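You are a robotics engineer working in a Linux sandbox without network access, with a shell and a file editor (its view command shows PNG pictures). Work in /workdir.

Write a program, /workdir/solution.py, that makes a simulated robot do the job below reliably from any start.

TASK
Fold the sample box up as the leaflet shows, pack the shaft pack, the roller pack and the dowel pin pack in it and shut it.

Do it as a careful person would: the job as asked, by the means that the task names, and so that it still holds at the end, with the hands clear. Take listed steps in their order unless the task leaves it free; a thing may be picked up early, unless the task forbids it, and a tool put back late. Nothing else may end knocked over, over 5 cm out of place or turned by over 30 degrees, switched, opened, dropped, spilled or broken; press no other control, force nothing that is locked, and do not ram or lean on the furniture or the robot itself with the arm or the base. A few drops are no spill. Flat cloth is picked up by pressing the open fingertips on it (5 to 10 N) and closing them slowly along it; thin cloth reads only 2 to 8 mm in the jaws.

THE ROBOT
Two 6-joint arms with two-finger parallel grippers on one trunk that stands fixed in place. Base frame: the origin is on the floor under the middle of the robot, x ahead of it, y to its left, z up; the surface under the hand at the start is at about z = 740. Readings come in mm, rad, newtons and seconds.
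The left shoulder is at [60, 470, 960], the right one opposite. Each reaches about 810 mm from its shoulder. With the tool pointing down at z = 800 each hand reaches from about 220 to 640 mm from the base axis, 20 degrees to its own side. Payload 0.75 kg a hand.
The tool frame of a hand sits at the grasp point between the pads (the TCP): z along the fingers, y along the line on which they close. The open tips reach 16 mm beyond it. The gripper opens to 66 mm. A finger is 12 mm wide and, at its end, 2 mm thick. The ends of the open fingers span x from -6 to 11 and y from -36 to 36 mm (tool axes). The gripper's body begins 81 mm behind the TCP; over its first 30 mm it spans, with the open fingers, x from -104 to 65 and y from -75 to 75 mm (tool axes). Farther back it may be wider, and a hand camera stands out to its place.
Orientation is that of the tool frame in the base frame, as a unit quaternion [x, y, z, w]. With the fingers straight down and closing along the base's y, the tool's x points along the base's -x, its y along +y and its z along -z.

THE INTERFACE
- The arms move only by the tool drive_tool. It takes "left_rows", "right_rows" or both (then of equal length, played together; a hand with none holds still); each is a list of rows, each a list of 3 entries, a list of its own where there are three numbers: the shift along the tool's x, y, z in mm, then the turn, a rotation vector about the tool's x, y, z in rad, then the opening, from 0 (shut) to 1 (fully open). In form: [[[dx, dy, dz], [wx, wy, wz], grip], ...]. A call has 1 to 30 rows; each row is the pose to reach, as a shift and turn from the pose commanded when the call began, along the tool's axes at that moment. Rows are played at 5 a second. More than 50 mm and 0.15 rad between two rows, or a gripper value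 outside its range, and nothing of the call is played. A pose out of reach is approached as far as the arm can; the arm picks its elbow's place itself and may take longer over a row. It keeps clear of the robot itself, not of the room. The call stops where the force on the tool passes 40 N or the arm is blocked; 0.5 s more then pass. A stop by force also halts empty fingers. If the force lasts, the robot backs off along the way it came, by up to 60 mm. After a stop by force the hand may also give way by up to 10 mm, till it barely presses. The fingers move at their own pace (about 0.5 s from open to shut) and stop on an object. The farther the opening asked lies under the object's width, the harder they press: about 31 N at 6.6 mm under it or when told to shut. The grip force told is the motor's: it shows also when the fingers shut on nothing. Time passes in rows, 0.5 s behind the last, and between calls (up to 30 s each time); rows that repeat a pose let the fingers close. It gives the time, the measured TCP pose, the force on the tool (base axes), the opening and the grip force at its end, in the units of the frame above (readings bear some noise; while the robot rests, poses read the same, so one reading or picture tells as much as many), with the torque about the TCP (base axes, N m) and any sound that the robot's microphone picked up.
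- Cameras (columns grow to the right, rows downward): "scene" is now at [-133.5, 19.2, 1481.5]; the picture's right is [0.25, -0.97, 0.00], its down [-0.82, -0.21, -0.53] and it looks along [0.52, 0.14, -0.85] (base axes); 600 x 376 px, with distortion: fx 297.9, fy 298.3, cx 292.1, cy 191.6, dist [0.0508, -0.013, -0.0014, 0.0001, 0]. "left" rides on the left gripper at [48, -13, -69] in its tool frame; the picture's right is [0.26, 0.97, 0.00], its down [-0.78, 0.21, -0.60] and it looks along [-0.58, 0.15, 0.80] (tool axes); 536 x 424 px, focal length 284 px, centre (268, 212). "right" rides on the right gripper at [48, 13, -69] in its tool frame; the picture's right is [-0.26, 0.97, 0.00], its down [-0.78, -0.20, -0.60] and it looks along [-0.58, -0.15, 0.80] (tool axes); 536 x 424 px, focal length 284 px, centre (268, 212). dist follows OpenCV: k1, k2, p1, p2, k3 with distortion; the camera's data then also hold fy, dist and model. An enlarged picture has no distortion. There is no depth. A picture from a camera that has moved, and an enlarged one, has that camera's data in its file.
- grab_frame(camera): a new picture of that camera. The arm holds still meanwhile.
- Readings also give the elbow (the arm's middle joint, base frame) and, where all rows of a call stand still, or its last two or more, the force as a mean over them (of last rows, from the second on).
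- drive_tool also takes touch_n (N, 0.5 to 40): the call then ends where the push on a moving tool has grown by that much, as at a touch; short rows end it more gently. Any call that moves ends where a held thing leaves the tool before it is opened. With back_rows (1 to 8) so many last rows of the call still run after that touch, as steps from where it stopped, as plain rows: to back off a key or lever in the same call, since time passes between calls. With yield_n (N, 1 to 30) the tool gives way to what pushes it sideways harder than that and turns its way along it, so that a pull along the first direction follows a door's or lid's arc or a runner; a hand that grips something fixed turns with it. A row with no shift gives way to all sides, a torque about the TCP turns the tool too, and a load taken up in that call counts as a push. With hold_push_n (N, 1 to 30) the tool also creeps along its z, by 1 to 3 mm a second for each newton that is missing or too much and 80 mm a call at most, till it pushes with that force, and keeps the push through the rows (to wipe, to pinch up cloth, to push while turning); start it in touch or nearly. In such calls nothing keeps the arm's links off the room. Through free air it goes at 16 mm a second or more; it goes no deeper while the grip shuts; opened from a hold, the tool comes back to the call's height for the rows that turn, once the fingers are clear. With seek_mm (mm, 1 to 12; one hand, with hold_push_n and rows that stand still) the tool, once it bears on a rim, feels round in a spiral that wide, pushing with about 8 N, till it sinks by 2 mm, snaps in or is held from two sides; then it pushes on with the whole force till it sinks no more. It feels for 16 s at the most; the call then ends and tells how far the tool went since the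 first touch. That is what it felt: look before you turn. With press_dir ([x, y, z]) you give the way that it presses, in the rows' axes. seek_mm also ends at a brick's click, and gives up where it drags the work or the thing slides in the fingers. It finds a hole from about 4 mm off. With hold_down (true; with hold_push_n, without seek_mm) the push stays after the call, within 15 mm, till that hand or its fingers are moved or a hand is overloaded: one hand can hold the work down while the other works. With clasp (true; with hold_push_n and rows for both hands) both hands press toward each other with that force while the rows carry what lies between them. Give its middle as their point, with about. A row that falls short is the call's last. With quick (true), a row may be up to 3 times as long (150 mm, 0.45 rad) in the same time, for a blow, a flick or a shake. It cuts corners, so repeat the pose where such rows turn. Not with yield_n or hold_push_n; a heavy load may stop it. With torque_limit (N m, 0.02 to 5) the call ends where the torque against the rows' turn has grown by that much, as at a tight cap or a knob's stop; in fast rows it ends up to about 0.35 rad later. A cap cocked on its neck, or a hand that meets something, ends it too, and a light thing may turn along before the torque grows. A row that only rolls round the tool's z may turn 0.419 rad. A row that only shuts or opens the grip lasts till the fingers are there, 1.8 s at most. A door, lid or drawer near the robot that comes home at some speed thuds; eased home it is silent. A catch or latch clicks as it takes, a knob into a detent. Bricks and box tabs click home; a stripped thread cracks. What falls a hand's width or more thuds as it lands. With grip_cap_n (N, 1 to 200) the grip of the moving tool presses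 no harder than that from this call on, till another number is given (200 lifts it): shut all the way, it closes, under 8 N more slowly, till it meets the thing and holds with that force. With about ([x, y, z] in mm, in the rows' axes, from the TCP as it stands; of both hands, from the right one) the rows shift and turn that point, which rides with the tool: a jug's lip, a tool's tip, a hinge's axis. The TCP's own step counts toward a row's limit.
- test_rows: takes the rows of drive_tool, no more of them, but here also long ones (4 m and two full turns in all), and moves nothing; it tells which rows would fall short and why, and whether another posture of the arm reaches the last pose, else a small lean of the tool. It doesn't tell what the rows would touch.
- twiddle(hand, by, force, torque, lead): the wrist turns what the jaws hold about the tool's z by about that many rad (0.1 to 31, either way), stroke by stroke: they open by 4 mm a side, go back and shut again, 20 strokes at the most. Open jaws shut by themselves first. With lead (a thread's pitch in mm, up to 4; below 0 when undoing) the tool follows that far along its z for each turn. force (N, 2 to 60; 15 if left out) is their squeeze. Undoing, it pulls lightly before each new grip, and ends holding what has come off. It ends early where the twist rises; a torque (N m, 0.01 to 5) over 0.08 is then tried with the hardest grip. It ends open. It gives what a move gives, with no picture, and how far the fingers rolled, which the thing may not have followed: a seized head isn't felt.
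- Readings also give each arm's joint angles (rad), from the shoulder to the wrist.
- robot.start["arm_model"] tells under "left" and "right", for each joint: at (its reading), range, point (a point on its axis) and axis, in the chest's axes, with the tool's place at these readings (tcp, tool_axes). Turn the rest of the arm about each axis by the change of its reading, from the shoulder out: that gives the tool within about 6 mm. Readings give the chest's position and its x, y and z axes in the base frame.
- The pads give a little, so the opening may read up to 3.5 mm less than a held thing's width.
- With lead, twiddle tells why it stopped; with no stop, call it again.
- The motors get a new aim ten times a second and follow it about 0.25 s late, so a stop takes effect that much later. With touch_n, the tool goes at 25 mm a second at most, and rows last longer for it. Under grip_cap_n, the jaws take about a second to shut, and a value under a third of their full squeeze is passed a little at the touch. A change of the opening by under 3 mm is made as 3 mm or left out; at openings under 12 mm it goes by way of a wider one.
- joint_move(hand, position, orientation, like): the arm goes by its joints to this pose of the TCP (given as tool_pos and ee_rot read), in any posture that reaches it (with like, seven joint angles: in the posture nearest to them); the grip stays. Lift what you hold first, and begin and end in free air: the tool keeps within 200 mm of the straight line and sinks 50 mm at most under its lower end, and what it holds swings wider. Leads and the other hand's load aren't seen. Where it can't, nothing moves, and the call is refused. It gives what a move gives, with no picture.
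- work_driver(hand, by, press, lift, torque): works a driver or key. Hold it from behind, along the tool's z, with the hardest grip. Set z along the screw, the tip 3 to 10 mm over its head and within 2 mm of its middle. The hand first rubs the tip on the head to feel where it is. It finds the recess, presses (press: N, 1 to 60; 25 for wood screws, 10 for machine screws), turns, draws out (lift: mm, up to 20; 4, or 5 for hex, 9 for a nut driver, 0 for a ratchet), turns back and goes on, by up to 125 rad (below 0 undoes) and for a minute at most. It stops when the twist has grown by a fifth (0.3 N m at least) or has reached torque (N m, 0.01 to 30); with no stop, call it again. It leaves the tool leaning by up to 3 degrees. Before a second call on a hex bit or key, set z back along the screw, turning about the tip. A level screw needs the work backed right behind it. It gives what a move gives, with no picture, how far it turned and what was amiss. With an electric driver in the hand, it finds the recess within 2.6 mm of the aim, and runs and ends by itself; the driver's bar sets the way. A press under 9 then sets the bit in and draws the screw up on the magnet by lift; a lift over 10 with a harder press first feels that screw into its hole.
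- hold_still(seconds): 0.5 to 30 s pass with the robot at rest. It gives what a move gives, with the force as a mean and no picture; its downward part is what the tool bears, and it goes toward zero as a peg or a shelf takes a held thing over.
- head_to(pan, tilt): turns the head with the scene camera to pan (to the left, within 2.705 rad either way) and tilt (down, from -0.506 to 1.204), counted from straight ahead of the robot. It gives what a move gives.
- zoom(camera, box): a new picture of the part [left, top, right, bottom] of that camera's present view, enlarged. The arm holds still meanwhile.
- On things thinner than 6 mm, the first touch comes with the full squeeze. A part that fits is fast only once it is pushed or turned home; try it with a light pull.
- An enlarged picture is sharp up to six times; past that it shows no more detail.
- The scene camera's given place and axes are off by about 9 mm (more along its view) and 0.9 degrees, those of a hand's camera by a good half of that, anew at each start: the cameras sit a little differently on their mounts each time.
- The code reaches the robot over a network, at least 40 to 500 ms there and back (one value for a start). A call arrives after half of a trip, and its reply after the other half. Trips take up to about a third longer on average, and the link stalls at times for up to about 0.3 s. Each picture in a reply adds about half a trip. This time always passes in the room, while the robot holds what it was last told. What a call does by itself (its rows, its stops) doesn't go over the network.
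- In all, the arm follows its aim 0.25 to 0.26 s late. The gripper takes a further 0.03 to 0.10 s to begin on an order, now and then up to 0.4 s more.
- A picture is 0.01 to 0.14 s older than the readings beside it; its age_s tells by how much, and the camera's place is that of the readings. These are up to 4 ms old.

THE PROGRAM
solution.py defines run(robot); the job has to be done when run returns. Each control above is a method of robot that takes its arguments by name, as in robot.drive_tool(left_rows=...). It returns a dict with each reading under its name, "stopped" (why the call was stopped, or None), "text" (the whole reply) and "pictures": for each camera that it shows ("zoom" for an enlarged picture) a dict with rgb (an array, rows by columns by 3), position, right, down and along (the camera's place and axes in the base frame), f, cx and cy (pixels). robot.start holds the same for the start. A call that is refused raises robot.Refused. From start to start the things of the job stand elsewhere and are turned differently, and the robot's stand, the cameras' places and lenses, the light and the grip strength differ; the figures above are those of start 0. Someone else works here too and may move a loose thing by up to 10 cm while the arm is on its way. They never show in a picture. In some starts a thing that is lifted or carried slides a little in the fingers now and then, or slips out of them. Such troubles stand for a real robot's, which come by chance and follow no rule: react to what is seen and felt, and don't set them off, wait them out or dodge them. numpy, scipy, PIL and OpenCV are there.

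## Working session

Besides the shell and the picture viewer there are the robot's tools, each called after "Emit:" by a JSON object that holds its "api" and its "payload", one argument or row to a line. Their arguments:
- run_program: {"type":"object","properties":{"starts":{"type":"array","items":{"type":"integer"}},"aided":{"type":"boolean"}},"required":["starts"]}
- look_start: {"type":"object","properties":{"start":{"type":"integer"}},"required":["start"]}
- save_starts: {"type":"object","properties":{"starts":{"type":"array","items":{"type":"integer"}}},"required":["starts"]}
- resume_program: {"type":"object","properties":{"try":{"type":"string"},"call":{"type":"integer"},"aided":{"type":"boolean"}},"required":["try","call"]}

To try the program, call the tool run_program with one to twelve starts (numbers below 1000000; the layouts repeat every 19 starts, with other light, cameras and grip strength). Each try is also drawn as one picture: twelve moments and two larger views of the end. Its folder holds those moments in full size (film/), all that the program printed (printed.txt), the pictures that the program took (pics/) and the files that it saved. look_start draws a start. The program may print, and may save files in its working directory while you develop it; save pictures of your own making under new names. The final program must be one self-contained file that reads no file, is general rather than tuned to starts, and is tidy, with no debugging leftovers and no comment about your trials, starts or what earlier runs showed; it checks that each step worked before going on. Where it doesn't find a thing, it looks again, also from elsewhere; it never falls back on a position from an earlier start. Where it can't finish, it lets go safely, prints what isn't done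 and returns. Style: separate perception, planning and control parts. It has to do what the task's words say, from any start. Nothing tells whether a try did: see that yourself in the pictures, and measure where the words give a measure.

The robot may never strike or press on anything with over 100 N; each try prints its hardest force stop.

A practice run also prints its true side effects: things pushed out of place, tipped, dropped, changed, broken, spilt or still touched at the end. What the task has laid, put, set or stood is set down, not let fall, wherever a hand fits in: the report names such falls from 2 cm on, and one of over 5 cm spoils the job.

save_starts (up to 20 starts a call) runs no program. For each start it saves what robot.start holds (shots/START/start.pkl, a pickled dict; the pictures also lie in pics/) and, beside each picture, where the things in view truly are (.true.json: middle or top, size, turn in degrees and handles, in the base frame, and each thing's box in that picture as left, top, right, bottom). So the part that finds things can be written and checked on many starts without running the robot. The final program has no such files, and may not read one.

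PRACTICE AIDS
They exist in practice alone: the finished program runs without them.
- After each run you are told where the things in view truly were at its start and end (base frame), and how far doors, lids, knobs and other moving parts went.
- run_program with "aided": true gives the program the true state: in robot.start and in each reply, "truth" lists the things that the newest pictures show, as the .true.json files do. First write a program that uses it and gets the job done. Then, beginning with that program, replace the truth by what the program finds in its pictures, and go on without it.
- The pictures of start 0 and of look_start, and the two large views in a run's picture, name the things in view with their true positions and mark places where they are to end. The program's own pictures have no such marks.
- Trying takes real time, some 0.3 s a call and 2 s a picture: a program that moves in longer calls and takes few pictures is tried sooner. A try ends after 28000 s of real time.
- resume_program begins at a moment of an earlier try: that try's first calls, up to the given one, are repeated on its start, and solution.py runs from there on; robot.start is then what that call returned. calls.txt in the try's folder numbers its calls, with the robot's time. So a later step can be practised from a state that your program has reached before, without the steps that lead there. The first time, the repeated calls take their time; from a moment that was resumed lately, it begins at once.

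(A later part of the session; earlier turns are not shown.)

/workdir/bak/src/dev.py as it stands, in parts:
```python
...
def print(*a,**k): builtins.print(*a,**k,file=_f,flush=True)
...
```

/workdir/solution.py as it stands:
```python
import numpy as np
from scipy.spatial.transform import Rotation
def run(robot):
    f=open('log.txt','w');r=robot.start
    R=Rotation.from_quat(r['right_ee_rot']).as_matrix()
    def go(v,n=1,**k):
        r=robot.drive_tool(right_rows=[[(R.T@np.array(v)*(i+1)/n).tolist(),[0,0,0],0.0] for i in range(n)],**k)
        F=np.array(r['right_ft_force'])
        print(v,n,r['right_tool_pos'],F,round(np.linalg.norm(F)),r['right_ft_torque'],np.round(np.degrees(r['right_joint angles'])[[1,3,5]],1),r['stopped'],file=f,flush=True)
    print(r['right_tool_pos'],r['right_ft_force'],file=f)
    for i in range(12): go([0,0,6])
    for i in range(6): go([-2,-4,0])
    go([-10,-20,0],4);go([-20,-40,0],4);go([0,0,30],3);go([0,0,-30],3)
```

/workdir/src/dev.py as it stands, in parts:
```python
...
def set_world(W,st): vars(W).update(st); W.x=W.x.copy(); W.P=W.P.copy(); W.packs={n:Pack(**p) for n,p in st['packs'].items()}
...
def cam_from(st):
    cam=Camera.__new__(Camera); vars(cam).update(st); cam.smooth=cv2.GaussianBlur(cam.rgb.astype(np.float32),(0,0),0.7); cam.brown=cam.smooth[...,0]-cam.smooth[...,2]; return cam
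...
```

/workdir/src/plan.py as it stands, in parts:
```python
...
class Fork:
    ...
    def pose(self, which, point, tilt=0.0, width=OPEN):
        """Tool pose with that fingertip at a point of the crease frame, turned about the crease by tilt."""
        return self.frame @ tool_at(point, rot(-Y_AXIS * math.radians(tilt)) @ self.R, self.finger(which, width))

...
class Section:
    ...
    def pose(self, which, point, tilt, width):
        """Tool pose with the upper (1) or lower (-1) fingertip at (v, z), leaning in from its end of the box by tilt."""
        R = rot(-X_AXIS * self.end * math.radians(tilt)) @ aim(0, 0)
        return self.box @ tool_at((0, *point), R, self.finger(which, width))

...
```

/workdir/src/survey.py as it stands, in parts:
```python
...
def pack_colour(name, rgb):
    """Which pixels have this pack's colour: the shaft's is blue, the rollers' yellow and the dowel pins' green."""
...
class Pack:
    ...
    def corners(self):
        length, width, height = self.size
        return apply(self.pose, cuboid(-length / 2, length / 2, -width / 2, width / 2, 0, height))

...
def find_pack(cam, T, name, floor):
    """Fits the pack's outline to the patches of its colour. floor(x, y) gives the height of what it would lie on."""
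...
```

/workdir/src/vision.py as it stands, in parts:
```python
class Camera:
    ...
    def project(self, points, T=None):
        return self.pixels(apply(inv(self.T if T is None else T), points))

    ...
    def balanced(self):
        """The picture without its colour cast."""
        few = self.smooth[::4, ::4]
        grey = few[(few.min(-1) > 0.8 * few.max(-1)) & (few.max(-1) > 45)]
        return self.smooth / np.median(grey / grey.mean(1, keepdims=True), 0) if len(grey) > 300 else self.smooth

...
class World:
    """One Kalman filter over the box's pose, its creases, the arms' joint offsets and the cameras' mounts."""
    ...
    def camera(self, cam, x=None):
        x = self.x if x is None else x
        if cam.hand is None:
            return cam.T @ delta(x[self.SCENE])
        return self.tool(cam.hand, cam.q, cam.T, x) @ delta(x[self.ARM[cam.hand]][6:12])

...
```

```bash
cd /workdir && cat src/hands.py src/job.py
```

```text
FREE = np.zeros(3)


def slack(path):
    """The same poses with no push."""
    return [Step(step.pose, force=FREE) for step in path]


class Hands:
    """What the hands can do. Each skill also tells the world what it expects to have changed."""

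    def __init__(self, world, control, room):
        self.world, self.control, self.room, self.held = world, control, room, None

    def rise(self, hand, height=105):
        """Lifts the fingertips straight up to this height over the table, if they are lower."""
        C = self.control
        low = TABLE + height - apply(C.goal(hand), (0, 0, TIP))[2]
        if low > 5:
            C.go(hand, Step(force=FREE), raised(C.goal(hand), min(10, low)), raised(C.goal(hand), low), step=45)

    def travel(self, hand, T):
        self.rise(hand)
        self.control.jump(hand, T)

    def rest(self, hand):
        self.travel(hand, pose(aim(0, 0), (260, -560 * SIDE[hand], 1000)))

    def stand_back(self, hand, u, v, tilt=10, height=180):
        """Stands back toward the hand's own end of the box, with the camera on a place of it."""
        box = self.world.box()
        self.travel(hand, self.room.view(hand, apply(box, (u, v, 0)), box[:3, :3] @ aim(90 * SIDE[hand], tilt), height))

    def approach(self, hand, T, width, within, hover=12):
        """Comes down to just over a pose and lines up there."""
        self.travel(hand, raised(T, 85))
        self.control.go(hand, Step(raised(T, 60), width), raised(T, hover), step=25)
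        self.control.settle(hand, within, level=True)

    def press(self, force, width, **places):
        """Sets the fingertips of each hand on the card and presses."""
        C = self.control
        for hand, T in places.items():
            self.travel(hand, raised(T, 95))
        C.play({h: [Step(raised(T, 70), width), raised(T, 15)] for h, T in places.items()})
        C.play({h: [T, Step(force=-force * UP, at=(0, 0, TIP))] for h, T in places.items()}, step=6, hold=1)

    def hold(self, name):
        """Holds the blank down at one of the HOLDS, till let_go."""
        hand, T = HOLDS[name]
        self.press(16, 2, **{hand: self.world.box() @ T})
        self.held = name
        self.world.nudge(2, 0.5)
        if name == "back wall":
            self.world.expect(back=(0, 0.05), lid=(0, 0.05), base=(self.world.angle("base") + self.world.angle("back"), 4))

    def let_go(self):
        if self.held == "back wall":
            self.rise("left", 180)
            self.world.expect(base=(0, 0.05), back=(self.world.angle("base"), 6), lid=(0, 2))
        if self.held:
            hand, self.held = HOLDS[self.held][0], None
            self.stand_back(hand, 0, -120 if hand == "right" else 40)

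    def drag(self, goal):
        """Slides the blank toward a new pose under lightly pressing fingers, as far as they follow it in one go."""
        C, start, force = self.control, self.world.box(), 5.0
        mm, angle = gap(start, goal)
        share = min(1.0, 140 / (mm + 1), 0.45 / (angle + 0.01))
        end = blend(start, goal, share * 1.12)
        grips = self.room.drag_grips(start, end)
        if len(grips) == 1:
            end = pose(start[:3, :3], end[:3, 3])
        self.press(force, OPEN, **{h: start @ G for h, G in grips.items()})
        paths = {}
        for hand, G in grips.items():
            poses = [blend(start, end, t) @ G for t in np.linspace(0, 1, 5)]
            paths[hand] = [Step(b, force=force * (0.25 * unit(b[:3, 3] - a[:3, 3] + 1e-6) - UP)) for a, b in zip(poses, poses[1:])]
        self.world.place(blend(start, end, 0.88), 5 + 0.1 * mm * share, 3 * (3 - len(grips)))
        C.play(paths, step=10, spin=0.04, hold=1)
        for hand in grips:
            C.settle(hand, within=3, tries=2, level=True)
        eased = {h: pose(C.goal(h)[:3, :3], np.append(C.tool(h)[:2, 3], C.goal(h)[2, 3])) for h in grips}
        C.play({h: [Step(T, force=-force * UP), Step(force=FREE), raised(T, 10), raised(T, 102)] for h, T in eased.items()})

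    def carry(self, goal):
        """The right hand takes the tray lightly by its front wall and slides it to a new pose."""
        C, start = self.control, self.world.box()
        self.approach("right", start @ FRONT_GRIP, 40, 2.0, hover=40)
        C.go("right", start @ FRONT_GRIP, Step(width=6), hold=2, step=20)
        grip = inv(start) @ C.tool("right")
        C.go("right", *[blend(start, goal, t) @ FRONT_GRIP for t in np.linspace(0, 1, 5)[1:]], step=15, spin=0.06, hold=1)
        C.settle("right", 3.0, tries=2, level=True)
        self.world.place(C.tool("right") @ inv(grip), 4, 2)
        C.go("right", Step(width=40), Step(), raised(C.goal("right"), 90))

    def lift_edge(self, panel, squeeze):
        """Prises a flat panel's edge off the table: one fingertip stands by the crease, the other squeezes the edge and rises."""
        C, hand, fork = self.control, worker(panel), Fork(self.world.box(), panel, *LIFTS[panel])

        def anchored():
            return np.append(apply(inv(fork.frame) @ C.tool(hand), fork.finger(-1, C.arms[hand].width))[:2], CARD / 2)

        T = fork.pose(-1, lift_anchor(fork), -1)
        self.approach(hand, T, OPEN, 1.0)
        C.go(hand, T, Step(force=-LIFT_PRESS * UP, at=fork.finger(-1)), step=5, hold=1)
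        width = min(fork.length - anchored()[0], OPEN)
        C.go(hand, Step(fork.pose(-1, anchored(), -1, width), width - 8), hold=3, grip_cap_n=squeeze)
        anchor = anchored()
        C.go(hand, fork.pose(-1, anchor, LIFT_DIP, C.arms[hand].width))
        C.go(hand, *lift_path(fork, anchor), spin=0.14)
        T = C.goal(hand)
        C.go(hand, Step(width=min(C.arms[hand].width + 4, OPEN), force=FREE), raised(T, 3), Step(width=OPEN), backed(T, 25),
             raised(backed(T, 25), 80), grip_cap_n=200)
        self.world.nudge(3, 2)
        self.world.expect(**{panel: (10, 9)})

    def push_over(self, panel, peak):
        """Bends a lifted panel far past upright, since the card springs about half the way back."""
        C, W, fork = self.control, self.world, Fork(self.world.box(), panel, *PUSHES[panel])
        path = push_over_path(fork, W.angle(panel), peak)
        self.approach("left", path[0].pose, OPEN, 1.5, hover=25)
        C.go("left", path[0], step=20)
        C.go("left", *path[1:], step=8, hold=1)
        C.settle("left", 2.0, tries=2)
        if peak > 165:
            C.go("left", Step(force=-6 * UP), hold=1)
        back = slack(push_over_path(fork, 85, peak)[-2:0:-1])
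        C.go("left", *back, raised(back[-1].pose, 70), step=15)
        W.nudge()
        W.expect(**{panel: (rest_after(peak), 5)}, **{ear: (-25, 10) for ear in EARS if PANELS[ear].parent == panel})

    def fold_ear(self, ear):
        C, W, hand, side = self.control, self.world, worker(ear), PANELS[ear].parent
        turn_in, sweep, pinch = ear_paths(W.box(), ear, W.angle(side))
        if W.angle(ear) < 30:
            self.travel(hand, raised(turn_in[0].pose, 95))
            C.go(hand, Step(raised(turn_in[0].pose, 60), OPEN), turn_in[0], step=25)
            C.go(hand, *turn_in[1:], step=8)
            C.go(hand, *slack(turn_in[-2:2:-1]), raised(turn_in[3].pose, 70), step=25)
        else:
            self.travel(hand, raised(sweep[0].pose, 75))
        C.go(hand, Step(raised(sweep[0].pose, 45), sweep[0].width), sweep[0], step=25)
        C.go(hand, *sweep[1:], step=8)
        C.settle(hand, 2.0, tries=2)
        C.go(hand, *pinch[3:], hold=1)
        C.go(hand, *pinch[::-1], raised(pinch[0].pose, 75), step=15)
        W.nudge()
        W.expect(**{ear: (86, 8), side: (W.angle(side), 3)})

    def wedge(self, hand, path, step):
        """Slides the lower finger in under a lifted edge and along the path."""
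        self.approach(hand, path[0].pose, OPEN, 2.0, hover=15)
        self.control.go(hand, path[0], step=20)
        self.control.settle(hand, 1.0)
        self.control.go(hand, *path[1:], step=step)

    def curl_front(self):
        fork = Fork(self.world.box(), "front", 0, 0)
        path = curl_path(fork)
        self.wedge("right", path, 8)
        self.control.go("right", *slack(path[-2:-4:-1]), shift(fork.direction(65 * X_AXIS)) @ path[-3].pose, step=15)
        self.world.nudge()
        self.world.expect(front=(22, 9), top=(2, 4), inner=(self.world.angle("inner"), 5))

    def fold_knee(self):
        C, fork = self.control, Fork(self.world.box(), "front", 0, 0)
        path = knee_path(fork, self.world.angle("front") + 3)
        self.approach("right", shift(fork.direction(15 * X_AXIS)) @ path[0].pose, path[0].width, 3.0, hover=0)
        C.go("right", *path, step=8)
        C.go("right", Step(force=-7 * UP), hold=1)
        C.go("right", *slack(path[-2:-5:-1]), shift(fork.direction(50 * X_AXIS)) @ path[-4].pose, step=15)
        self.world.nudge()
        self.world.expect(front=(10, 6), top=(6, 8), inner=(80, 12))

    def roll_front(self):
        """Stands the front wall up, rolls the inner wall down behind it and keeps the two lightly pinched."""
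        C, fork = self.control, Fork(self.world.box(), "front", 25, 0)
        path = roll_path(fork)
        self.approach("right", shift(fork.direction((50, 0, 25))) @ path[0].pose, OPEN, 3.0, hover=0)
        C.go("right", path[0])
        C.settle("right", 1.0)
        C.go("right", *path[1:], step=8, spin=0.06)
        C.go("right", *[Step(fork.pose(1, (0.5, 0, z), 0, w), w, FREE) for w, z in ((14, 20), (10, 17), (6, 14), (4, 12))], hold=2)
        C.go("right", Step(width=7.5), hold=2)
        self.world.expect(front=(90, 5), top=(70, 12), inner=(108, 12))

    def seat_front(self):
        """While the right hand pinches the front wall, the left one presses its top till the tabs click. Both let go."""
        C, box, heard = self.control, self.world.box(), self.control.clicks
        self.let_go()
        T = seat_pose(box, apply(inv(box) @ C.tool("right"), (0, 0, TIP))[1] + 1.5)
        away = shift(box[:3, :3] @ (0, 90, 45)) @ T
        self.travel("left", raised(away, 20))
        C.go("left", Step(away, 0), raised(T, 8))
        C.settle("left", 1.0, level=True)
        C.go("left", T, Step(raised(T, -3), force=-12 * UP), step=4, hold=1)
        for force in (24, 31):
            if C.clicks < heard + 2:
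                C.go("left", Step(force=-force * UP), hold=1)
        C.go("right", Step(width=24), hold=1)
        C.go("left", Step(force=FREE), raised(T, 10), away)
        self.stand_back("left", 0, 40)
        self.rise("right")
        self.world.nudge(3, 1.5)

    def press_front(self):
        """Presses the front wall's top straight down, so that the tabs sit all the way in."""
        T = self.world.box() @ TOP_PRESS
        self.approach("right", T, 0, 1.0, hover=10)
        self.control.go("right", T, Step(force=-31 * UP, at=(0, 0, TIP)), step=4, hold=1)
        self.rise("right")
        self.world.nudge()

    def raise_back(self):
        fork = Fork(self.world.box(), "back", 0, 0)
        path = back_path(fork)
        self.wedge("left", path, 12)
        out = shift(fork.direction(75 * X_AXIS)) @ path[3].pose
        self.control.go("left", *slack(path[-2:2:-1]), out, raised(out, 130), step=20)
        self.world.nudge(4, 2)
        self.world.expect(back=(20, 10), lid=(0, 3), flap=(self.world.angle("flap"), 8))

    def take_pack(self, T, opening, width, height):
        """Grips a pack and lifts it. Tells whether it is in the hand."""
        C = self.control
        self.approach("right", T, opening, 1.5, hover=35)
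        C.go("right", T, step=15)
        C.go("right", Step(width=0), hold=5, grip_cap_n=20)
        if not -6 < C.arms["right"].width - width < 12:
            C.go("right", Step(width=opening), Step(), Step(), raised(T, 100), grip_cap_n=200)
            return False
        C.carrying = True
        C.go("right", raised(T, 15), raised(T, height), step=10, hold=1)
        return C.arms["right"].width > width - 8

    def put_pack(self, T, width, height):
        """Carries the pack at this height to over its place, lowers it and lets go."""
        C = self.control
        C.go("right", *self.room.way_round("right", C.goal("right"), raised(T, height)), step=22, spin=0.09)
        C.settle("right", 1.0, level=True)
        C.go("right", raised(T, 10), step=15)
        C.settle("right", 1.0, level=True)
        C.go("right", raised(T, -1), step=6, hold=1)
        C.carrying = False
        C.go("right", Step(width=width + 8), Step(), Step(), raised(T, 100), grip_cap_n=200)

    def swing_lid(self):
        """The left hand stands the back wall up, leans the lid over the box and stays there."""
        C, section = self.control, Section(self.world.box(), BEHIND)
        path = swing_path(section)
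        start = shift(section.box[:3, 1] * 15) @ path[0].pose
        self.travel("left", raised(start, 130))
        C.go("left", Step(raised(start, 40), 0), path[0], step=25)
        C.go("left", *path[1:], step=14)
        C.go("left", *lean_path(section, 2), spin=0.06, hold=1)
        self.world.nudge(3, 1)
        self.world.expect(back=(89, 3), lid=(55, 6))

    def tuck_flap(self):
        """The right hand brings the lid down with its flap inside the front wall. Tells whether the lid went home."""
        C, section = self.control, Section(self.world.box(), BEFORE)
        path = tuck_path(section)
        self.travel("right", raised(path[0].pose, 55))
        C.go("right", Step(raised(path[0].pose, 20), OPEN), path[0])
        C.settle("right", 1.0)
        C.go("right", *path[1:], step=6, spin=0.06)
        C.go("right", section.step(1, lid_touch(9), 12, 52), section.step(1, lid_touch(9), 10, OPEN), hold=1)
        C.go("right", section.step(1, lid_touch(5), 12, OPEN), step=4, hold=1)
        if C.miss("right")[2] > 8:
            return False
        C.go("right", section.step(1, lid_touch(0), 14, OPEN, (0, -2)), step=4, hold=1)
        C.go("right", Step(force=-8 * UP), hold=1)
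        self.world.expect(back=(89, 3), lid=(90, 3), flap=(88, 3))
        return True

    def leave_lid(self):
        C = self.control
        T = backed(C.goal("left"), 60)
        C.go("left", Step(force=FREE), T, raised(T, 80))
        self.rise("right", 150)


class Job:
    """The steps of the leaflet, each checked in a picture and repeated where it didn't work."""

    # Camera poses that show the arms' errors: turn from the arm's own direction, tilt and roll.
    SURVEY = ((0, 0, 0), (-35, 15, 0), (0, 25, -40), (20, -15, -70), (40, 20, 0), (0, 10, 40), (-8, 22, 85))
    # Where the working hand looks to see a panel: u, v and tilt.
    VIEWS = {"sideR": (90, 20, 10), "sideL": (-90, 20, 10), "earBR": (60, 40, 10), "earBL": (-60, 40, 10), "earFR": (60, -90, 10),
             "earFL": (-60, -90, 10), "inner": (0, -120, 10), "front": (0, -100, 10), "flap": (0, 230, 0), "wingR": (70, 150, 0), "wingL": (-70, 150, 0)}
    FLAT, TRAY = ["sideR", "sideL", "back ears", "front ears", "front"], ["back", "wingR", "wingL", "flap", "packs", "lid"]

    def __init__(self, robot):
        self.robot, self.world = robot, World()
        self.control, self.room = Control(robot, self.world), Room(self.world)
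        self.eyes, self.hands = Eyes(robot, self.world, self.control), Hands(self.world, self.control, self.room)
        self.unsurveyed = {hand: list(self.SURVEY) for hand in HANDS}

    def steps(self):
        return {"find the things": self.look_round, "put the packs aside": self.park_packs, "raise the sides": self.raise_sides,
                "fold the ears in": self.fold_ears, "lock the front wall": self.fold_front, "raise the back wall": self.raise_back,
                "fold the wings and the flap": self.fold_lid, "pack the box": self.pack, "shut the lid": self.shut}

    def look(self, name, **doubts):
        if not (self.eyes.see_box(name, **doubts) or (self.eyes.find_box() and self.eyes.see_box(name, **doubts))):
            raise Stopped("the box isn't in sight")

    def inspect(self, panel, **doubts):
        self.hands.stand_back(worker(panel), *self.VIEWS[panel])
        self.look(worker(panel), **doubts)

    def look_round(self):
        self.control.call(self.robot.head_to, pan=0.0, tilt=1.0)
        for hand in HANDS:
            self.hands.rest(hand)
        if not self.eyes.find_box(180):
            raise Stopped("the blank isn't in sight")
        self.eyes.see_room()
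        for hand in HANDS:
            self.survey(hand)
        self.eyes.see_room()
        missing = self.eyes.see_packs(list(PACKS))
        if missing:
            raise Stopped(f"the {missing[0]} isn't in sight")

    def survey(self, hand):
        """Looks at the blank from all the postures that can be had, to learn where the hand truly is."""
        for view in list(self.unsurveyed[hand]):
            T = self.room.survey_view(hand, *view)
            if self.room.slack(hand, T) >= 0:
                self.hands.travel(hand, T)
                self.look(hand)
                self.unsurveyed[hand].remove(view)
        self.hands.rest(hand)

    def look_at_pack(self, name):
        """Looks at a pack from close by; where it isn't there, all over the table."""
        for _ in range(2):
            middle = self.world.packs[name].pose[:3, 3]
            radial = bearing(middle - SHOULDER["right"])
            self.hands.travel("right", self.room.view("right", middle - 25 * heading(radial), aim(radial, -14), 220))
            if self.eyes.note_pack(self.eyes.picture("right"), name):
                return self.world.packs[name]
            self.hands.rest("right")
            self.eyes.see_packs([name])
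        raise Stopped(f"the {name} isn't in sight")

    def move_pack(self, name, goal, height):
        width = self.look_at_pack(name).size[1]
        take, put, opening = self.room.transfer(name, goal)
        if self.hands.take_pack(take, opening, width, height):
            self.hands.put_pack(put, width, height)
            self.world.packs[name].pose = goal

    def park_packs(self):
        for _ in range(9):
            move = self.room.next_to_park()
            if move is None:
                return
            self.move_pack(*move, 48)
            self.look_at_pack(move[0])
        raise Stopped("the packs are still in the way")

    def bring(self, stage):
        """Moves the box, if need be, to where the hands can do this stage."""
        W, flat = self.world, stage in self.FLAT
        if self.room.ease(W.box(), [stage]) >= -2:
            return
        stages = self.FLAT if flat else self.TRAY
        goal, stages = self.room.stand(stages[stages.index(stage):])
        for _ in range(7):
            if self.room.ease(W.box(), stages) >= min(0, self.room.ease(goal, stages) - 6):
                return
            self.hands.let_go()
            if flat:
                self.hands.drag(goal)
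            else:
                self.hands.carry(goal)
            self.hands.stand_back("right", 0, -120)
            self.look("scene")
            self.look("right")
        if self.room.ease(W.box(), [stage]) < -12:
            raise Stopped("the box can't be brought within reach")

    def hold(self, name, panel):
        """Has the other hand hold the blank down for work on this panel."""
        if self.hands.held != name:
            self.hands.let_go()
            self.hands.hold(name)
            self.inspect(panel)

    def lift(self, panel, enough=13):
        for squeeze in (7, 7, 9, 5, 8, None):
            if self.world.angle(panel) - self.world.sigma(panel) >= enough:
                return
            if squeeze:
                if self.hands.held == "base front":
                    self.hands.let_go()
                self.hands.lift_edge(panel, squeeze)
                self.inspect(panel)
        raise Stopped("an edge doesn't come off the table")

    def bend(self, panel, hold, rest, least):
        """Bends a panel up till it stays at the rest angle, or at the least one."""
        W, peak = self.world, peak_for(rest)
        for _ in range(4):
            if W.angle(panel) >= least:
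                return
            self.bring(panel)
            if hold == "back wall":
                self.hold(hold, panel)
            self.lift(panel)
            self.hold(hold, panel)
            self.hands.push_over(panel, peak)
            self.inspect(panel)
            if W.angle(panel) > 0.6 * rest:
                peak = min(peak + peak_for(rest) - peak_for(W.angle(panel)), 174)
        if W.angle(panel) < least - 4:
            raise Stopped("a panel doesn't stay folded")

    def raise_sides(self):
        self.bring("sideR")
        for hand, other in (HANDS, HANDS[::-1]):
            if len(self.unsurveyed[hand]) > 1:
                self.hands.rest(other)
                self.survey(hand)
        for side in ("sideR", "sideL"):
            self.bend(side, "base front", 88, 82)

    def fold_ears(self):
        for ear in ("earBL", "earBR", "earFL", "earFR"):
            for _ in range(3):
                if self.world.angle(ear) < 60:
                    self.bring("back ears" if "B" in ear else "front ears")
                    self.hold("base front" if "B" in ear else "base back", ear)
                    self.hands.fold_ear(ear)
                    self.inspect(ear, **{ear: np.arange(-40, 125, 4)})
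            if self.world.angle(ear) < 60:
                raise Stopped("an ear doesn't stay folded")

    def fold_front(self):
        W, hands = self.world, self.hands
        for _ in range(8):
            if self.control.clicks >= 2:
                W.expect(front=(90, 0.05), top=(79, 0.05), inner=(101, 0.05), earFL=(89, 0.05), earFR=(89, 0.05))
                return
            self.bring("front")
            self.hold("base back", "front")
            if W.angle("top") + W.angle("inner") > 45:
                hands.roll_front()
                hands.seat_front()
            elif W.angle("front") > 14:
                hands.fold_knee()
            else:
                self.lift("inner", 5)
                hands.curl_front()
            self.inspect("front")
            self.look("scene")
        raise Stopped("the tabs don't click into their slots")

    def raise_back(self):
        for _ in range(3):
            self.bring("back")
            self.inspect("flap")
            self.lift("flap")
            self.hands.raise_back()
            self.hands.stand_back("left", 0, 200, 10, 260)
            self.look("left")
            self.look("scene")
            if self.world.angle("back") > 9:
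                return
        raise Stopped("the back wall doesn't come up")

    def fold_lid(self):
        for panel, rest, least in (("wingR", 96, 87), ("wingL", 96, 87), ("flap", 65, 55)):
            self.bend(panel, "back wall", rest, least)
        self.hands.let_go()
        self.hands.rest("left")

    def packed(self, name):
        pack = self.world.packs[name]
        u, v, _ = apply(inv(self.world.box()), pack.corners()).T
        return np.abs(u).max() < 92 and -73 < v.min() and v.max() < 76

    def pack(self):
        self.bring("packs")
        self.bring("lid")
        self.hands.press_front()
        for name in PACKS:
            for _ in range(4):
                if not self.packed(name):
                    self.hands.stand_back("right", 0, -20)
                    self.look("right")
                    self.move_pack(name, berth(self.world.box(), name), 78)
                    self.look_at_pack(name)
            if not self.packed(name):
                raise Stopped(f"the {name} isn't in the box")

    def shut(self):
        self.hands.stand_back("right", 0, -60)
        self.look("right")
        self.hands.swing_lid()
        self.look("scene")
        self.hands.tuck_flap()
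        self.hands.leave_lid()
        for hand in HANDS:
            self.hands.rest(hand)
        self.look("scene")
```

```bash
cd /workdir && cut -c1-170 runs/046_start8/log.txt | grep -v "^   \." | head -60; cat dry.py | head -80
```

```text
[348.8, 85.3, 765.7] [-0.8, -3.5, 2.9]
[0, 0, 6] 1 [348.6, 85.1, 765.7] [ 7.  20.5 -0.9] 22 [-0.2, 0.17, -0.15] [65.3 42.1 64.3] None
[0, 0, 6] 1 [348.1, 83.8, 765.5] [ 7.9 20.  -3.7] 22 [0.29, -0.19, 0.11] [65.1 42.5 64.4] None
[0, 0, 6] 1 [347.3, 81.7, 765.6] [ 5.1 15.5 -7.6] 18 [0.2, -0.21, 0.13] [65.1 42.5 65. ] None
[0, 0, 6] 1 [346.1, 79.1, 765.7] [  7.4  19.3 -10.6] 23 [0.16, -0.18, 0.15] [64.8 43.  65.5] None
[0, 0, 6] 1 [345.2, 78.1, 768.3] [  8.1  19.1 -11.3] 24 [0.11, -0.11, 0.13] [64.5 43.  66.1] None
[0, 0, 6] 1 [344.7, 76.5, 769.2] [  2.5   3.5 -11.7] 12 [0.14, -0.1, 0.14] [64.5 42.8 67. ] None
[0, 0, 6] 1 [344.7, 76.3, 772.2] [  5.5  15.4 -13.4] 21 [0.16, -0.13, 0.09] [64.2 42.7 67.4] None
[0, 0, 6] 1 [343.9, 74.2, 771.8] [  6.4  18.  -15.2] 24 [0.15, -0.11, 0.1] [64.2 42.6 68. ] None
[0, 0, 6] 1 [343.6, 72.9, 773.0] [  5.8  18.7 -17.2] 26 [0.15, -0.11, 0.11] [64.2 42.4 68.7] None
[0, 0, 6] 1 [343.2, 71.8, 774.0] [  8.5  22.8 -18.9] 31 [0.14, -0.11, 0.11] [64.2 42.1 69.4] None
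[0, 0, 6] 1 [342.3, 71.2, 772.9] [ 2.7  7.1 -3.2] 8 [-0.25, 0.0, -0.04] [64.2 42.3 69.4] stopped in row 1 (right hand): the force on the tool passed its limit at 40 N (th
[0, 0, 6] 1 [341.5, 69.8, 772.8] [ 0.4 -0.2 -5.3] 5 [0.17, -0.14, 0.12] [64.2 42.3 69.8] None
[-2, -4, 0] 1 [339.0, 63.7, 766.3] [ 7.8 22.7 -7.8] 25 [-0.11, 0.19, -0.06] [63.4 45.2 68.5] None
[-2, -4, 0] 1 [337.4, 59.5, 766.2] [ 7.4 21.8 -8.5] 25 [-0.1, 0.13, -0.12] [62.  48.  67.3] None
[-2, -4, 0] 1 [335.6, 56.0, 766.1] [ 7.3 20.4 -8.4] 23 [-0.11, 0.13, -0.1] [60.9 50.2 66.4] None
[-2, -4, 0] 1 [333.7, 50.9, 766.2] [ 7.7 20.  -8.1] 23 [-0.1, 0.09, -0.08] [59.6 53.1 65.2] None
[-2, -4, 0] 1 [332.0, 47.5, 766.0] [ 7.  19.  -9.5] 22 [-0.14, 0.13, -0.08] [58.7 54.9 64.4] None
[-2, -4, 0] 1 [329.9, 41.8, 766.1] [ 7.1 19.2 -9.4] 23 [-0.14, 0.12, -0.11] [57.3 57.7 63.3] None
[-10, -20, 0] 4 [321.2, 21.2, 766.7] [  5.5  16.8 -10.5] 21 [-0.15, 0.12, -0.12] [52.6 67.1 59.5] None
[-20, -40, 0] 4 [301.2, -16.6, 772.5] [  4.7  13.3 -10.3] 17 [-0.17, 0.1, -0.15] [44.5 82.5 53.5] None
[0, 0, 30] 3 [300.7, -18.1, 799.9] [ 0.6  1.1 -9.9] 10 [0.13, -0.03, 0.16] [41.3 82.6 56.5] None
[0, 0, -30] 3 [302.3, -10.6, 791.5] [ 0.7  2.1 -0.9] 2 [-0.16, 0.12, -0.12] [42.3 82.6 53.5] None
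"""dry run of solution.py: ideal arms, reports joint margins and clearances per call. usage: dry.py start [v]"""
import sys,os,pickle,json,glob,time
import numpy as np
from scipy.spatial import cKDTree
S=int(sys.argv[1]); V=len(sys.argv)>2
os.makedirs(f'/tmp/dry{S}',exist_ok=True); src=open('/workdir/solution.py').read(); os.chdir(f'/tmp/dry{S}')
G={};exec(compile(src,'solution.py','exec'),G);globals().update({k:v for k,v in G.items() if k not in('print','__name__')})
start=pickle.load(open(f'/workdir/shots/{S}/start.pkl','rb'))
TR={t['name']:t for t in json.load(open(f'/workdir/shots/{S}/pics/000_scene.true.json'))['things']}
ROOMS={0:(652,400,724,-4,-348),1:(672,454,624,44,-340),2:(604,512,568,100,-440),3:(652,392,536,-4,-432),4:(616,488,596,80,-288),5:(485,493,536,76,-384),6:(670,350,744,-56,-464),7:(746,270,764,-144,-492),8:(748,568,648,164,-316),9:(604,464,696,60,-372),10:(592,432,572,8,-552),11:(655,396,680,-20,-400),12:(700,400,700,-20,-448),13:(528,532,572,115,-372),14:(700,400,700,-20,-452),15:(700,400,700,-20,-436),16:(656,556,552,156,-356),17:(615,350,720,-56,-432),18:(524,436,648,42,-308)}
BODY=np.vstack([surface(b,8) for b in HAND_BODY])
def fingers(w): return np.vstack([surface(finger_corners(s,w)[4*k:4*k+8][[4,0,6,2,5,1,7,3]][[0,1,4,5,2,3,6,7]],6) for s in(1,-1) for k in range(3)])
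_F={}
def fing(w):
    w=round(w)
    if w not in _F: _F[w]=fingers(w)
    return _F[w]
def links(h,q):
    p=forward(h,q)[1];t=np.linspace(0,1,15)[:,None]
    return np.vstack([p[1]+(p[2]-p[1])*t,p[2]+(p[3]-p[2])*t])
def card_dist(W,pts):
    out={};fr=fold(W.angles())
    for n,p in PANELS.items():
        q=apply(inv(W.box()@fr[n]),pts);a=(q[:,:2]@p.normals.T-p.offsets).max(1);b=np.abs(q[:,2]-1.5)-1.5
        out[n]=np.where((a<0)&(b<0),np.maximum(a,b),np.hypot(np.maximum(a,0),np.maximum(b,0))).min()
    return out
def where():
    f=sys._getframe(2)
    while f.f_code.co_name in('go','settle','g','play','jump','travel','rise','check','approach'): f=f.f_back
    return f'{f.f_code.co_name}:{f.f_lineno}'
SEEN=set();CUR=[None]
def check(C,states,tag,extra={}):
    rep=dict(extra);W=C.world
    def low(k,v,lim):
        if v<lim: rep[k]=min(rep.get(k,1e9),round(v))
    for st in states:
        P={}
        for h in HANDS:
            a=C.arms[h];q,w=st.get(h,(a.q,a.width));T=forward(h,q)[0];P[h]=(apply(T,BODY),apply(T,fing(w)),links(h,q))
            if h in st:
                both=np.vstack(P[h][:2])
                low('margin',100*min((q-LIMITS[:,0]).min(),(LIMITS[:,1]-q).min(),q[2]-CRANK-0.15),2);low('pitch',np.degrees(abs(q[4])),8)
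                low('table',P[h][0][:,2].min()-TABLE,10);low('trunk',np.maximum(both[:,0]-142,both[:,2]-920).min(),5);low('leaf',J.room.off_leaflet(both),8)
                if W.x[0]>0 and both[:,2].min()<TABLE+260:
                    for n,d in card_dist(W,P[h][0]).items(): low('body-'+n,d,6)
                    if 'jump' in tag:
                        for n,d in card_dist(W,P[h][1]).items(): low('fing-'+n,d,12)
                for n,p in W.packs.items():
                    if n!=CUR[0] or 'jump' in tag: low(n,p.distance(both).min(),3)
        A,B=[np.vstack(P[h][:2]) for h in HANDS]
        if np.linalg.norm(A.mean(0)-B.mean(0))<520: low('hands',cKDTree(A).query(B)[0].min(),15);low('arms',min(cKDTree(P['left'][2]).query(B)[0].min(),cKDTree(P['right'][2]).query(A)[0].min())-45,5)
    if where().startswith(('swing_lid','tuck_flap')): rep={k:v for k,v in rep.items() if not k.startswith('body')}
    if rep: print('  !',where(),tag,rep)
def body_gap(T):
    p=apply(T,BODY); p=p[p[:,2]<880]
    return p[:,0].min()-178 if len(p) else 99
class R:
    Refused=KeyError
    def __init__(s): s.start=start
    def __getattr__(s,n): return lambda **k: dict(start,stopped=None,pictures={})
CLK=[0]
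def setarm(C,h,q,w):
    a=C.arms[h];a.q=q.copy();a.read=forward(h,q)[0];a.width=w
def play(C,paths,step=30.0,spin=0.11,hold=0,trimmed=False,**o):
    rows=C.rows(paths,step,spin,hold,trimmed);n=len(next(iter(rows.values())));CLK[0]+=n*0.2+0.9
    def width(r): return max(r['step'].width,C.world.packs[CUR[0]].size[1]) if CUR[0] else r['step'].width
    check(C,[{h:(rows[h][i]['wanted'],width(rows[h][i])) for h in rows} for i in sorted({*range(0,n,2),n-1})],'go '+'+'.join(rows))
    for h in rows:
        m=min(min((q-LIMITS[:,0]).min(),(LIMITS[:,1]-q).min()) for q in [r['driven'] for r in rows[h]])
        b=min(body_gap(r['command']) for r in rows[h])
        if m<0.015 or b<3: print('  !',where(),'DRIVEN',h,round(m*100),'body',round(b))
    for h in rows: vars(C.arms[h]).update(rows[h][-1]);setarm(C,h,rows[h][-1]['wanted'],width(rows[h][-1]))
def jump(C,h,T):
    a=C.arms[h];q=C.readings_for(h,T);CLK[0]+=3
    check(C,[{h:(a.q+(q-a.q)*t,a.width)} for t in np.linspace(0,1,9)],'jump '+h,{'swing':round(np.degrees(abs(q-a.q).max()))} if abs(q-a.q).max()>2.8 else {})
    a.command,a.wanted,a.driven=forward(h,q)[0],q,q;a.step=Step(T,force=np.zeros(3)).after(a.step);setarm(C,h,q,a.width)
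Control.play,Control.jump=play,jump
Control.take=(lambda old: lambda s,r: old(s,r) if not hasattr(s,'reply') else None)(Control.take)
def find_box(E,spread=0):
    if E.world.x[0]==0: b=TR['sample box'];E.world.place(on_table(*b['centre'][:2],b['yaw']),1,1)
```

```bash
cd /workdir && for s in 3 4 8 13; do echo == $s; grep -E " pack (right|scene)|^> (take|put)|Stopped" runs/045_start$s/log.txt | cut -c1-150; done; cat geo.py
```

```text
== 3
  #38 shaft pack scene [ 454.8 -171.3  740.    87.7] m=0.95 seen=1.00 h=24.0 err=[-6.2 -6.3 -0.3] z=752.0
  #38 roller pack scene [ 269.4 -153.4  740.   173.1] m=0.91 seen=0.96 h=28.0 err=[-6.6 -3.4 -0.9] z=754.0
  #38 dowel pin pack scene [ 220.9 -237.3  740.   162.9] m=0.98 seen=0.46 h=20.0 err=[-7.1 -2.3 -1.1] z=750.0
  #40 dowel pin pack right [ 222.4 -236.7  740.   162.8] m=0.98 seen=1.00 h=20.0 err=[-5.6 -1.7 -1.2] z=750.0
> take_pack [ 230.5 -239.2  761.2  -17.2   32. ] 66.0 44.0 48 #40 t=46
> put_pack [ 288.5 -284.   761.2    0.    32. ] 44.0 48 #45 t=55
  #53 dowel pin pack right [ 280.8 -283.4  740.     0.8] m=0.98 seen=1.00 h=20.0 err=[-5.2 -2.4 -0.2] z=750.0
  #55 roller pack right [ 270.5 -151.   740.   174.1] m=0.95 seen=0.99 h=28.0 err=[-5.5 -1.   0.1] z=754.0
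> take_pack [ 270.5 -151.   766.6   -5.9    0. ] 66.0 30.0 48 #55 t=67
> put_pack [ 364.  -305.   766.6  -90.     0. ] 30.0 48 #60 t=75
  #71 roller pack right [ 348.1 -306.8  740.   112.9] m=0.67 seen=0.70 h=28.0 err=[-21.9  -4.8  22.9] z=754.0
  #73 shaft pack right [ 457.7 -169.7  740.    87.9] m=0.98 seen=0.63 h=24.0 err=[-3.3 -4.7 -0.1] z=752.0
> take_pack [ 457.7 -169.7  765.1   87.9    0. ] 66.0 24.0 48 #73 t=94
> put_pack [ 478.  -274.   765.1    0.     0. ] 24.0 48 #78 t=103
  #90 shaft pack right [ 481.5 -272.8  740.   179.6] m=0.95 seen=0.63 h=24.0 err=[-2.5 -5.8 -1.4] z=752.0
== 4
  #34 shaft pack scene [348.6 -13.  740.   52.4] m=0.96 seen=1.00 h=24.0 err=[-6.4  2.   0.4] z=752.0
  #34 roller pack scene [509.8  68.7 740.   54. ] m=0.88 seen=1.00 h=28.0 err=[-8.2  2.7 -3. ] z=754.0
  #34 dowel pin pack scene [566.2 -39.9 740.   77.7] m=0.93 seen=1.00 h=20.0 err=[-8.8  3.1  1.7] z=750.0
  #36 shaft pack right [349.7 -11.7 740.   52.6] m=0.96 seen=1.00 h=24.0 err=[-5.3  3.3  0.6] z=752.0
> take_pack [349.7 -11.7 765.1  52.6   0. ] 66.0 24.0 48 #36 t=48
> put_pack [ 322.  -256.   765.1    0.     0. ] 24.0 48 #43 t=60
  #54 shaft pack right [ 325.  -255.7  740.    -0.3] m=0.97 seen=0.55 h=24.0 err=[-6.   2.3  0.7] z=752.0
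  #56 dowel pin pack right [533.5 -56.6 740.  152.3] m=0.64 seen=0.54 h=44.0 err=[-41.5 -13.6  76.3] z=750.0
> take_pack [530.2 -58.  774.8 150.9  12.8] 62.0 20.0 48 #56 t=80
  #63 dowel pin pack right [571.5 -40.3 740.   77.5] m=0.92 seen=1.00 h=20.0 err=[-5.5  3.7 -0.5] z=750.0
  #65 dowel pin pack right [571.6 -40.  740.   77.6] m=0.93 seen=1.00 h=20.0 err=[-5.4  4.  -0.4] z=750.0
> take_pack [569.8 -48.3 761.2  77.6  32. ] 66.0 44.0 48 #65 t=97
> put_pack [ 451.5 -266.   761.2    0.    32. ] 44.0 48 #70 t=107
  #82 dowel pin pack right [ 459.  -264.9  740.  -179.5] m=0.96 seen=1.00 h=20.0 err=[-3.   2.1  1.5] z=750.0
  #84 roller pack right [513.   71.7 740.   56.8] m=0.81 seen=1.00 h=28.0 err=[-5.   5.7 -0.2] z=754.0
> take_pack [507.5  63.2 765.6  37.1  39. ] 66.0 30.0 48 #84 t=129
    raise Stopped(trouble)
<run_path>.Stopped: stopped in row 8 (right hand): the force on the tool passed its limit at 40 N (the readings are from after the stop); the commande
== 8
  #36 shaft pack scene [359.4  71.2 740.    2.1] m=0.95 seen=1.00 h=24.0 err=[-0.6 -0.8  0.1] z=752.0
  #36 roller pack scene [482.6 -62.1 740.   87.4] m=0.92 seen=1.00 h=28.0 err=[-4.4 -1.1  0.4] z=754.0
  #36 dowel pin pack scene [ 589.5 -117.4  740.   102.6] m=0.93 seen=1.00 h=20.0 err=[-6.5 -1.4 -1.4] z=750.0
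  #38 roller pack right [487.4 -58.4 740.   85.8] m=0.96 seen=1.00 h=28.0 err=[ 0.4  2.6 -1.2] z=754.0
> take_pack [487.3 -60.7 766.5  85.8   8. ] 66.0 30.0 48 #38 t=48
> put_pack [ 460.8 -263.   766.5    0.     8. ] 30.0 48 #45 t=60
  #57 roller pack right [ 465.3 -260.5  740.   179.6] m=0.95 seen=0.97 h=28.0 err=[-2.7  1.5 -0.4] z=754.0
  #59 roller pack right [ 465.9 -260.4  740.   179.5] m=0.95 seen=0.96 h=28.0 err=[-2.1  1.6 -0.5] z=754.0
> take_pack [ 465.9 -260.4  766.6   -0.5    0. ] 66.0 30.0 48 #59 t=79
> put_pack [ 463.  -263.   766.6    0.     0. ] 30.0 48 #64 t=88
  #75 roller pack right [ 464.5 -260.   740.     0.3] m=0.95 seen=0.95 h=28.0 err=[-2.5  2.  -0.7] z=754.0
  #77 roller pack right [ 465.  -260.   740.     0.2] m=0.95 seen=0.96 h=28.0 err=[-2.   2.  -0.8] z=754.0
> take_pack [ 465.  -260.   766.6    0.2    0. ] 66.0 30.0 48 #77 t=103
> put_pack [ 463.  -263.   766.6    0.     0. ] 30.0 48 #84 t=114
  #96 roller pack right [ 463.3 -261.4  740.   179.3] m=0.95 seen=0.94 h=28.0 err=[-1.7  1.6 -0.7] z=754.0
  #98 shaft pack right [359.1  74.9 740.    1.8] m=0.96 seen=0.68 h=24.0 err=[-0.9  2.9 -0.2] z=752.0
> take_pack [352.6  74.7 763.7   1.8  24. ] 66.0 24.0 48 #98 t=131
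    raise Stopped(trouble)
<run_path>.Stopped: stopped in row 8 (right hand): the force on the tool passed its limit at 40 N (the readings are from after the stop); the commande
== 13
  #36 shaft pack scene [521.2   1.4 740.  161.5] m=0.96 seen=1.00 h=24.0 err=[-2.8  2.4  0.5] z=752.0
  #36 roller pack scene [ 300.7 -175.2  740.    67.3] m=0.92 seen=1.00 h=28.0 err=[-1.3  2.8  0.3] z=754.0
  #36 dowel pin pack scene [270.  -66.7 740.   39.2] m=0.94 seen=1.00 h=20.0 err=[-1.   1.3 -0.8] z=750.0
  #38 roller pack right [ 301.9 -172.3  740.    67.1] m=0.95 seen=1.00 h=28.0 err=[-0.1  5.7  0.1] z=754.0
> take_pack [ 301.9 -172.3  766.6   67.1    0. ] 66.0 30.0 48 #38 t=41
> put_pack [ 295.  -277.   766.6   -0.     0. ] 30.0 48 #43 t=50
  #54 roller pack right [ 294.1 -274.3  740.   179.4] m=0.95 seen=0.96 h=28.0 err=[-0.9  5.7  0.4] z=754.0
  #56 dowel pin pack right [269.4 -62.5 740.   39.6] m=0.98 seen=1.00 h=20.0 err=[-1.6  5.5 -0.4] z=750.0
> take_pack [269.4 -62.5 763.6  39.6   0. ] 66.0 44.0 48 #56 t=66
> put_pack [ 388.  -284.   763.6    0.     0. ] 44.0 48 #61 t=74
  #73 dowel pin pack right [ 390.9 -281.2  740.     0.9] m=0.97 seen=1.00 h=20.0 err=[-0.1  4.8  0.9] z=750.0
  #75 shaft pack right [521.9   5.5 740.  161.6] m=0.97 seen=0.83 h=24.0 err=[-2.1  6.5  0.6] z=752.0
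> take_pack [516.    1.9 768.6 156.   25.4] 48.0 24.0 48 #75 t=91
    raise Stopped(trouble)
<run_path>.Stopped: stopped in row 5 (right hand): the force on the tool passed its limit at 40 N (the readings are from after the stop); the commande
"""static clearance helper: from geo import *"""
import numpy as np
from scipy.spatial import cKDTree
exec(''.join(open(f'/workdir/src/{p}.py').read() for p in ['base','model','vision','survey','control','plan','room']))
np.set_printoptions(suppress=True,linewidth=200,precision=1)
def surf(c,n=7):
    t=np.linspace(0,1,n);a,b,d=np.meshgrid(t,t,t,indexing='ij');m=(a%1==0)|(b%1==0)|(d%1==0);a,b,d=a[m],b[m],d[m]
    c=c.reshape(2,2,2,3);return sum(c[i,j,k]*((a if i else 1-a)*(b if j else 1-b)*(d if k else 1-d))[:,None] for i in(0,1) for j in(0,1) for k in(0,1))
BODY=np.vstack([surf(b,9) for b in HAND_BODY])
def fingers(w): return np.vstack([surf(finger_corners(s,w)[4*k:4*k+8],8) for s in(1,-1) for k in range(3)])
def links(h,q):
    p=forward(h,q)[1];t=np.linspace(0,1,15)[:,None]
    return np.vstack([p[1]+(p[2]-p[1])*t,p[2]+(p[3]-p[2])*t])
def clear(TL,wL,TR,wR):
    P={}
    for h,T,w in(('left',TL,wL),('right',TR,wR)):
        q=joints_for(h,T)
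        if q is None: return None
        P[h]=(np.vstack([apply(T,BODY),apply(T,fingers(w))]),links(h,q))
    A,B=P['left'][0],P['right'][0]
    return round(cKDTree(A).query(B)[0].min()),round(min(cKDTree(P['left'][1]).query(B)[0].min(),cKDTree(P['right'][1]).query(A)[0].min())-45),round(100*margin('left',TL)),round(100*margin('right',TR))
def card_dist(box,angles,pts):
    out={};fr=fold(angles)
    for n,p in PANELS.items():
        q=apply(inv(box@fr[n]),pts);a=(q[:,:2]@p.normals.T-p.offsets).max(1);b=np.abs(q[:,2]-1.5)-1.5
        out[n]=np.where((a<0)&(b<0),np.maximum(a,b),np.hypot(np.maximum(a,0),np.maximum(b,0))).min()
    return out
def near(box,angles,T,w,lim=8):
    f=card_dist(box,angles,apply(T,fingers(w)));b=card_dist(box,angles,apply(T,BODY))
    r={k:round(v,1) for k,v in f.items() if v<lim};r.update({'B'+k:round(v) for k,v in b.items() if v<lim+6})
    z=apply(T,BODY)[:,2].min()-TABLE
    if z<15:r['table']=round(z)
    return r
```

```bash
cd /workdir && cat > t14.py <<'E'
from geo import *
import pickle,sys
ims=[]
for f in sys.argv[1:]:
    d=pickle.load(open(f,'rb')); c=d['cam']; im=c['rgb'].copy()
    cs,_=cv2.findContours(c['blocked'],cv2.RETR_LIST,cv2.CHAIN_APPROX_SIMPLE); cv2.drawContours(im,cs,-1,(255,0,0),1)
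    ims.append(cv2.resize(im,(536,424)))
while len(ims)%2: ims.append(ims[0]*0)
cv2.imwrite('m.png',np.vstack([np.hstack(ims[i:i+2]) for i in range(0,len(ims),2)])[:,:,::-1])
E
python3 t14.py runs/045_start3/d/0071.pkl runs/045_start4/d/0056.pkl runs/045_start4/d/0084.pkl runs/045_start4/d/0054.pkl
```

```text
(no output)
```

View /workdir/m.png

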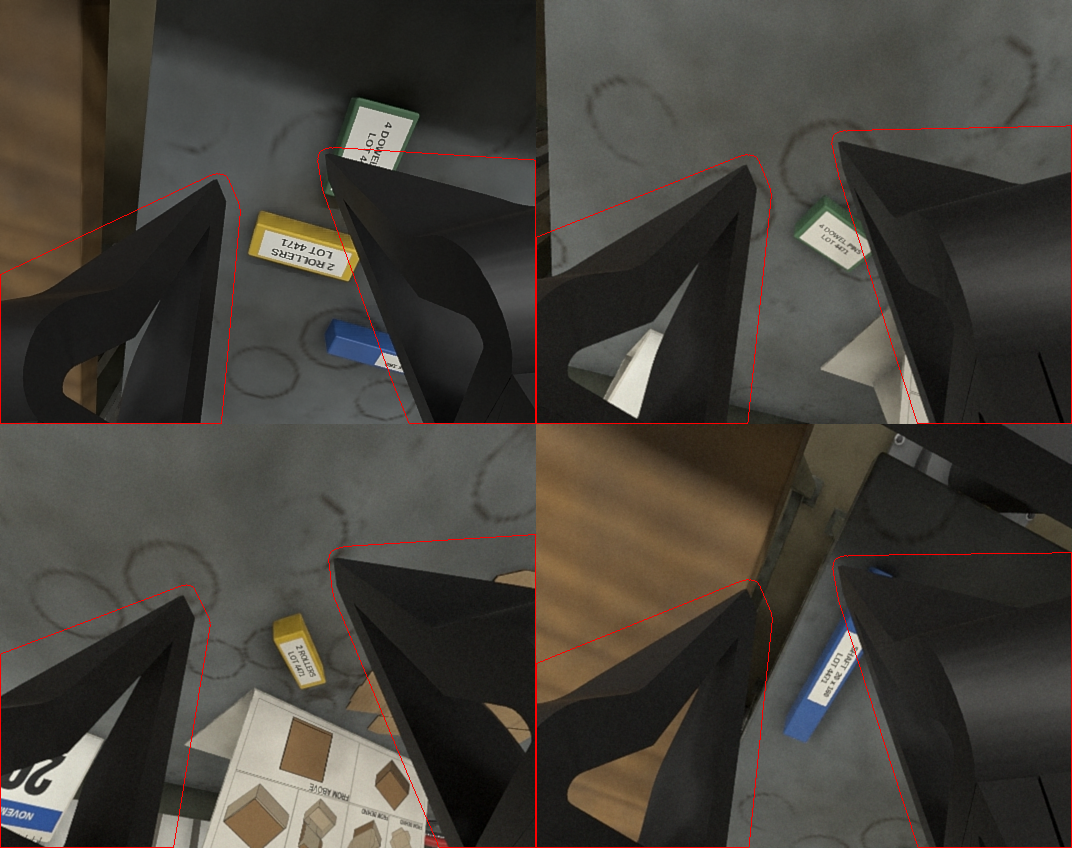

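```bash
cd /workdir && cat > t15.py <<'E'
from geo import *
import pickle,sys,glob
exec(open('src/dev.py').read().split('def world_state')[1].split('def wrap')[0].join(['def world_state','']))
def load(f):
    d=pickle.load(open(f,'rb')); W=World(); set_world(W,d['world']); return cam_from(d['cam']),W,d['truth']
if __name__=='__main__':
  ims=[]
  for f,name in (('runs/045_start3/d/0071.pkl','roller pack'),('runs/045_start4/d/0056.pkl','dowel pin pack'),('runs/045_start4/d/0084.pkl','roller pack')):
    cam,W,t=load(f); T=W.camera(cam); p=find_pack(cam,T,name,W.floor)
    im=cam.rgb.copy(); im[pack_colour(name,cam.balanced())&(cam.blocked==0)]=(255,0,255)
    if p:
        cv2.polylines(im,[cv2.convexHull(np.round(cam.project(p.corners(),T)).astype(np.int32))],True,(0,255,0)); print(p.pose[:2,3]-t[name]['centre'][:2],p.match,p.seen)
    ims.append(cv2.resize(im[150:310,220:400],None,fx=2,fy=2,interpolation=cv2.INTER_NEAREST))
  cv2.imwrite('m.png',np.hstack(ims)[:,:,::-1])
E
python3 t15.py
```

```text
[-21.9  -4.8] 0.6709536520262073 0.7032156035846073
[-41.5 -13.6] 0.6390948107686305 0.5431034482758621
[-5.   5.7] 0.8112465591820684 1.0
```

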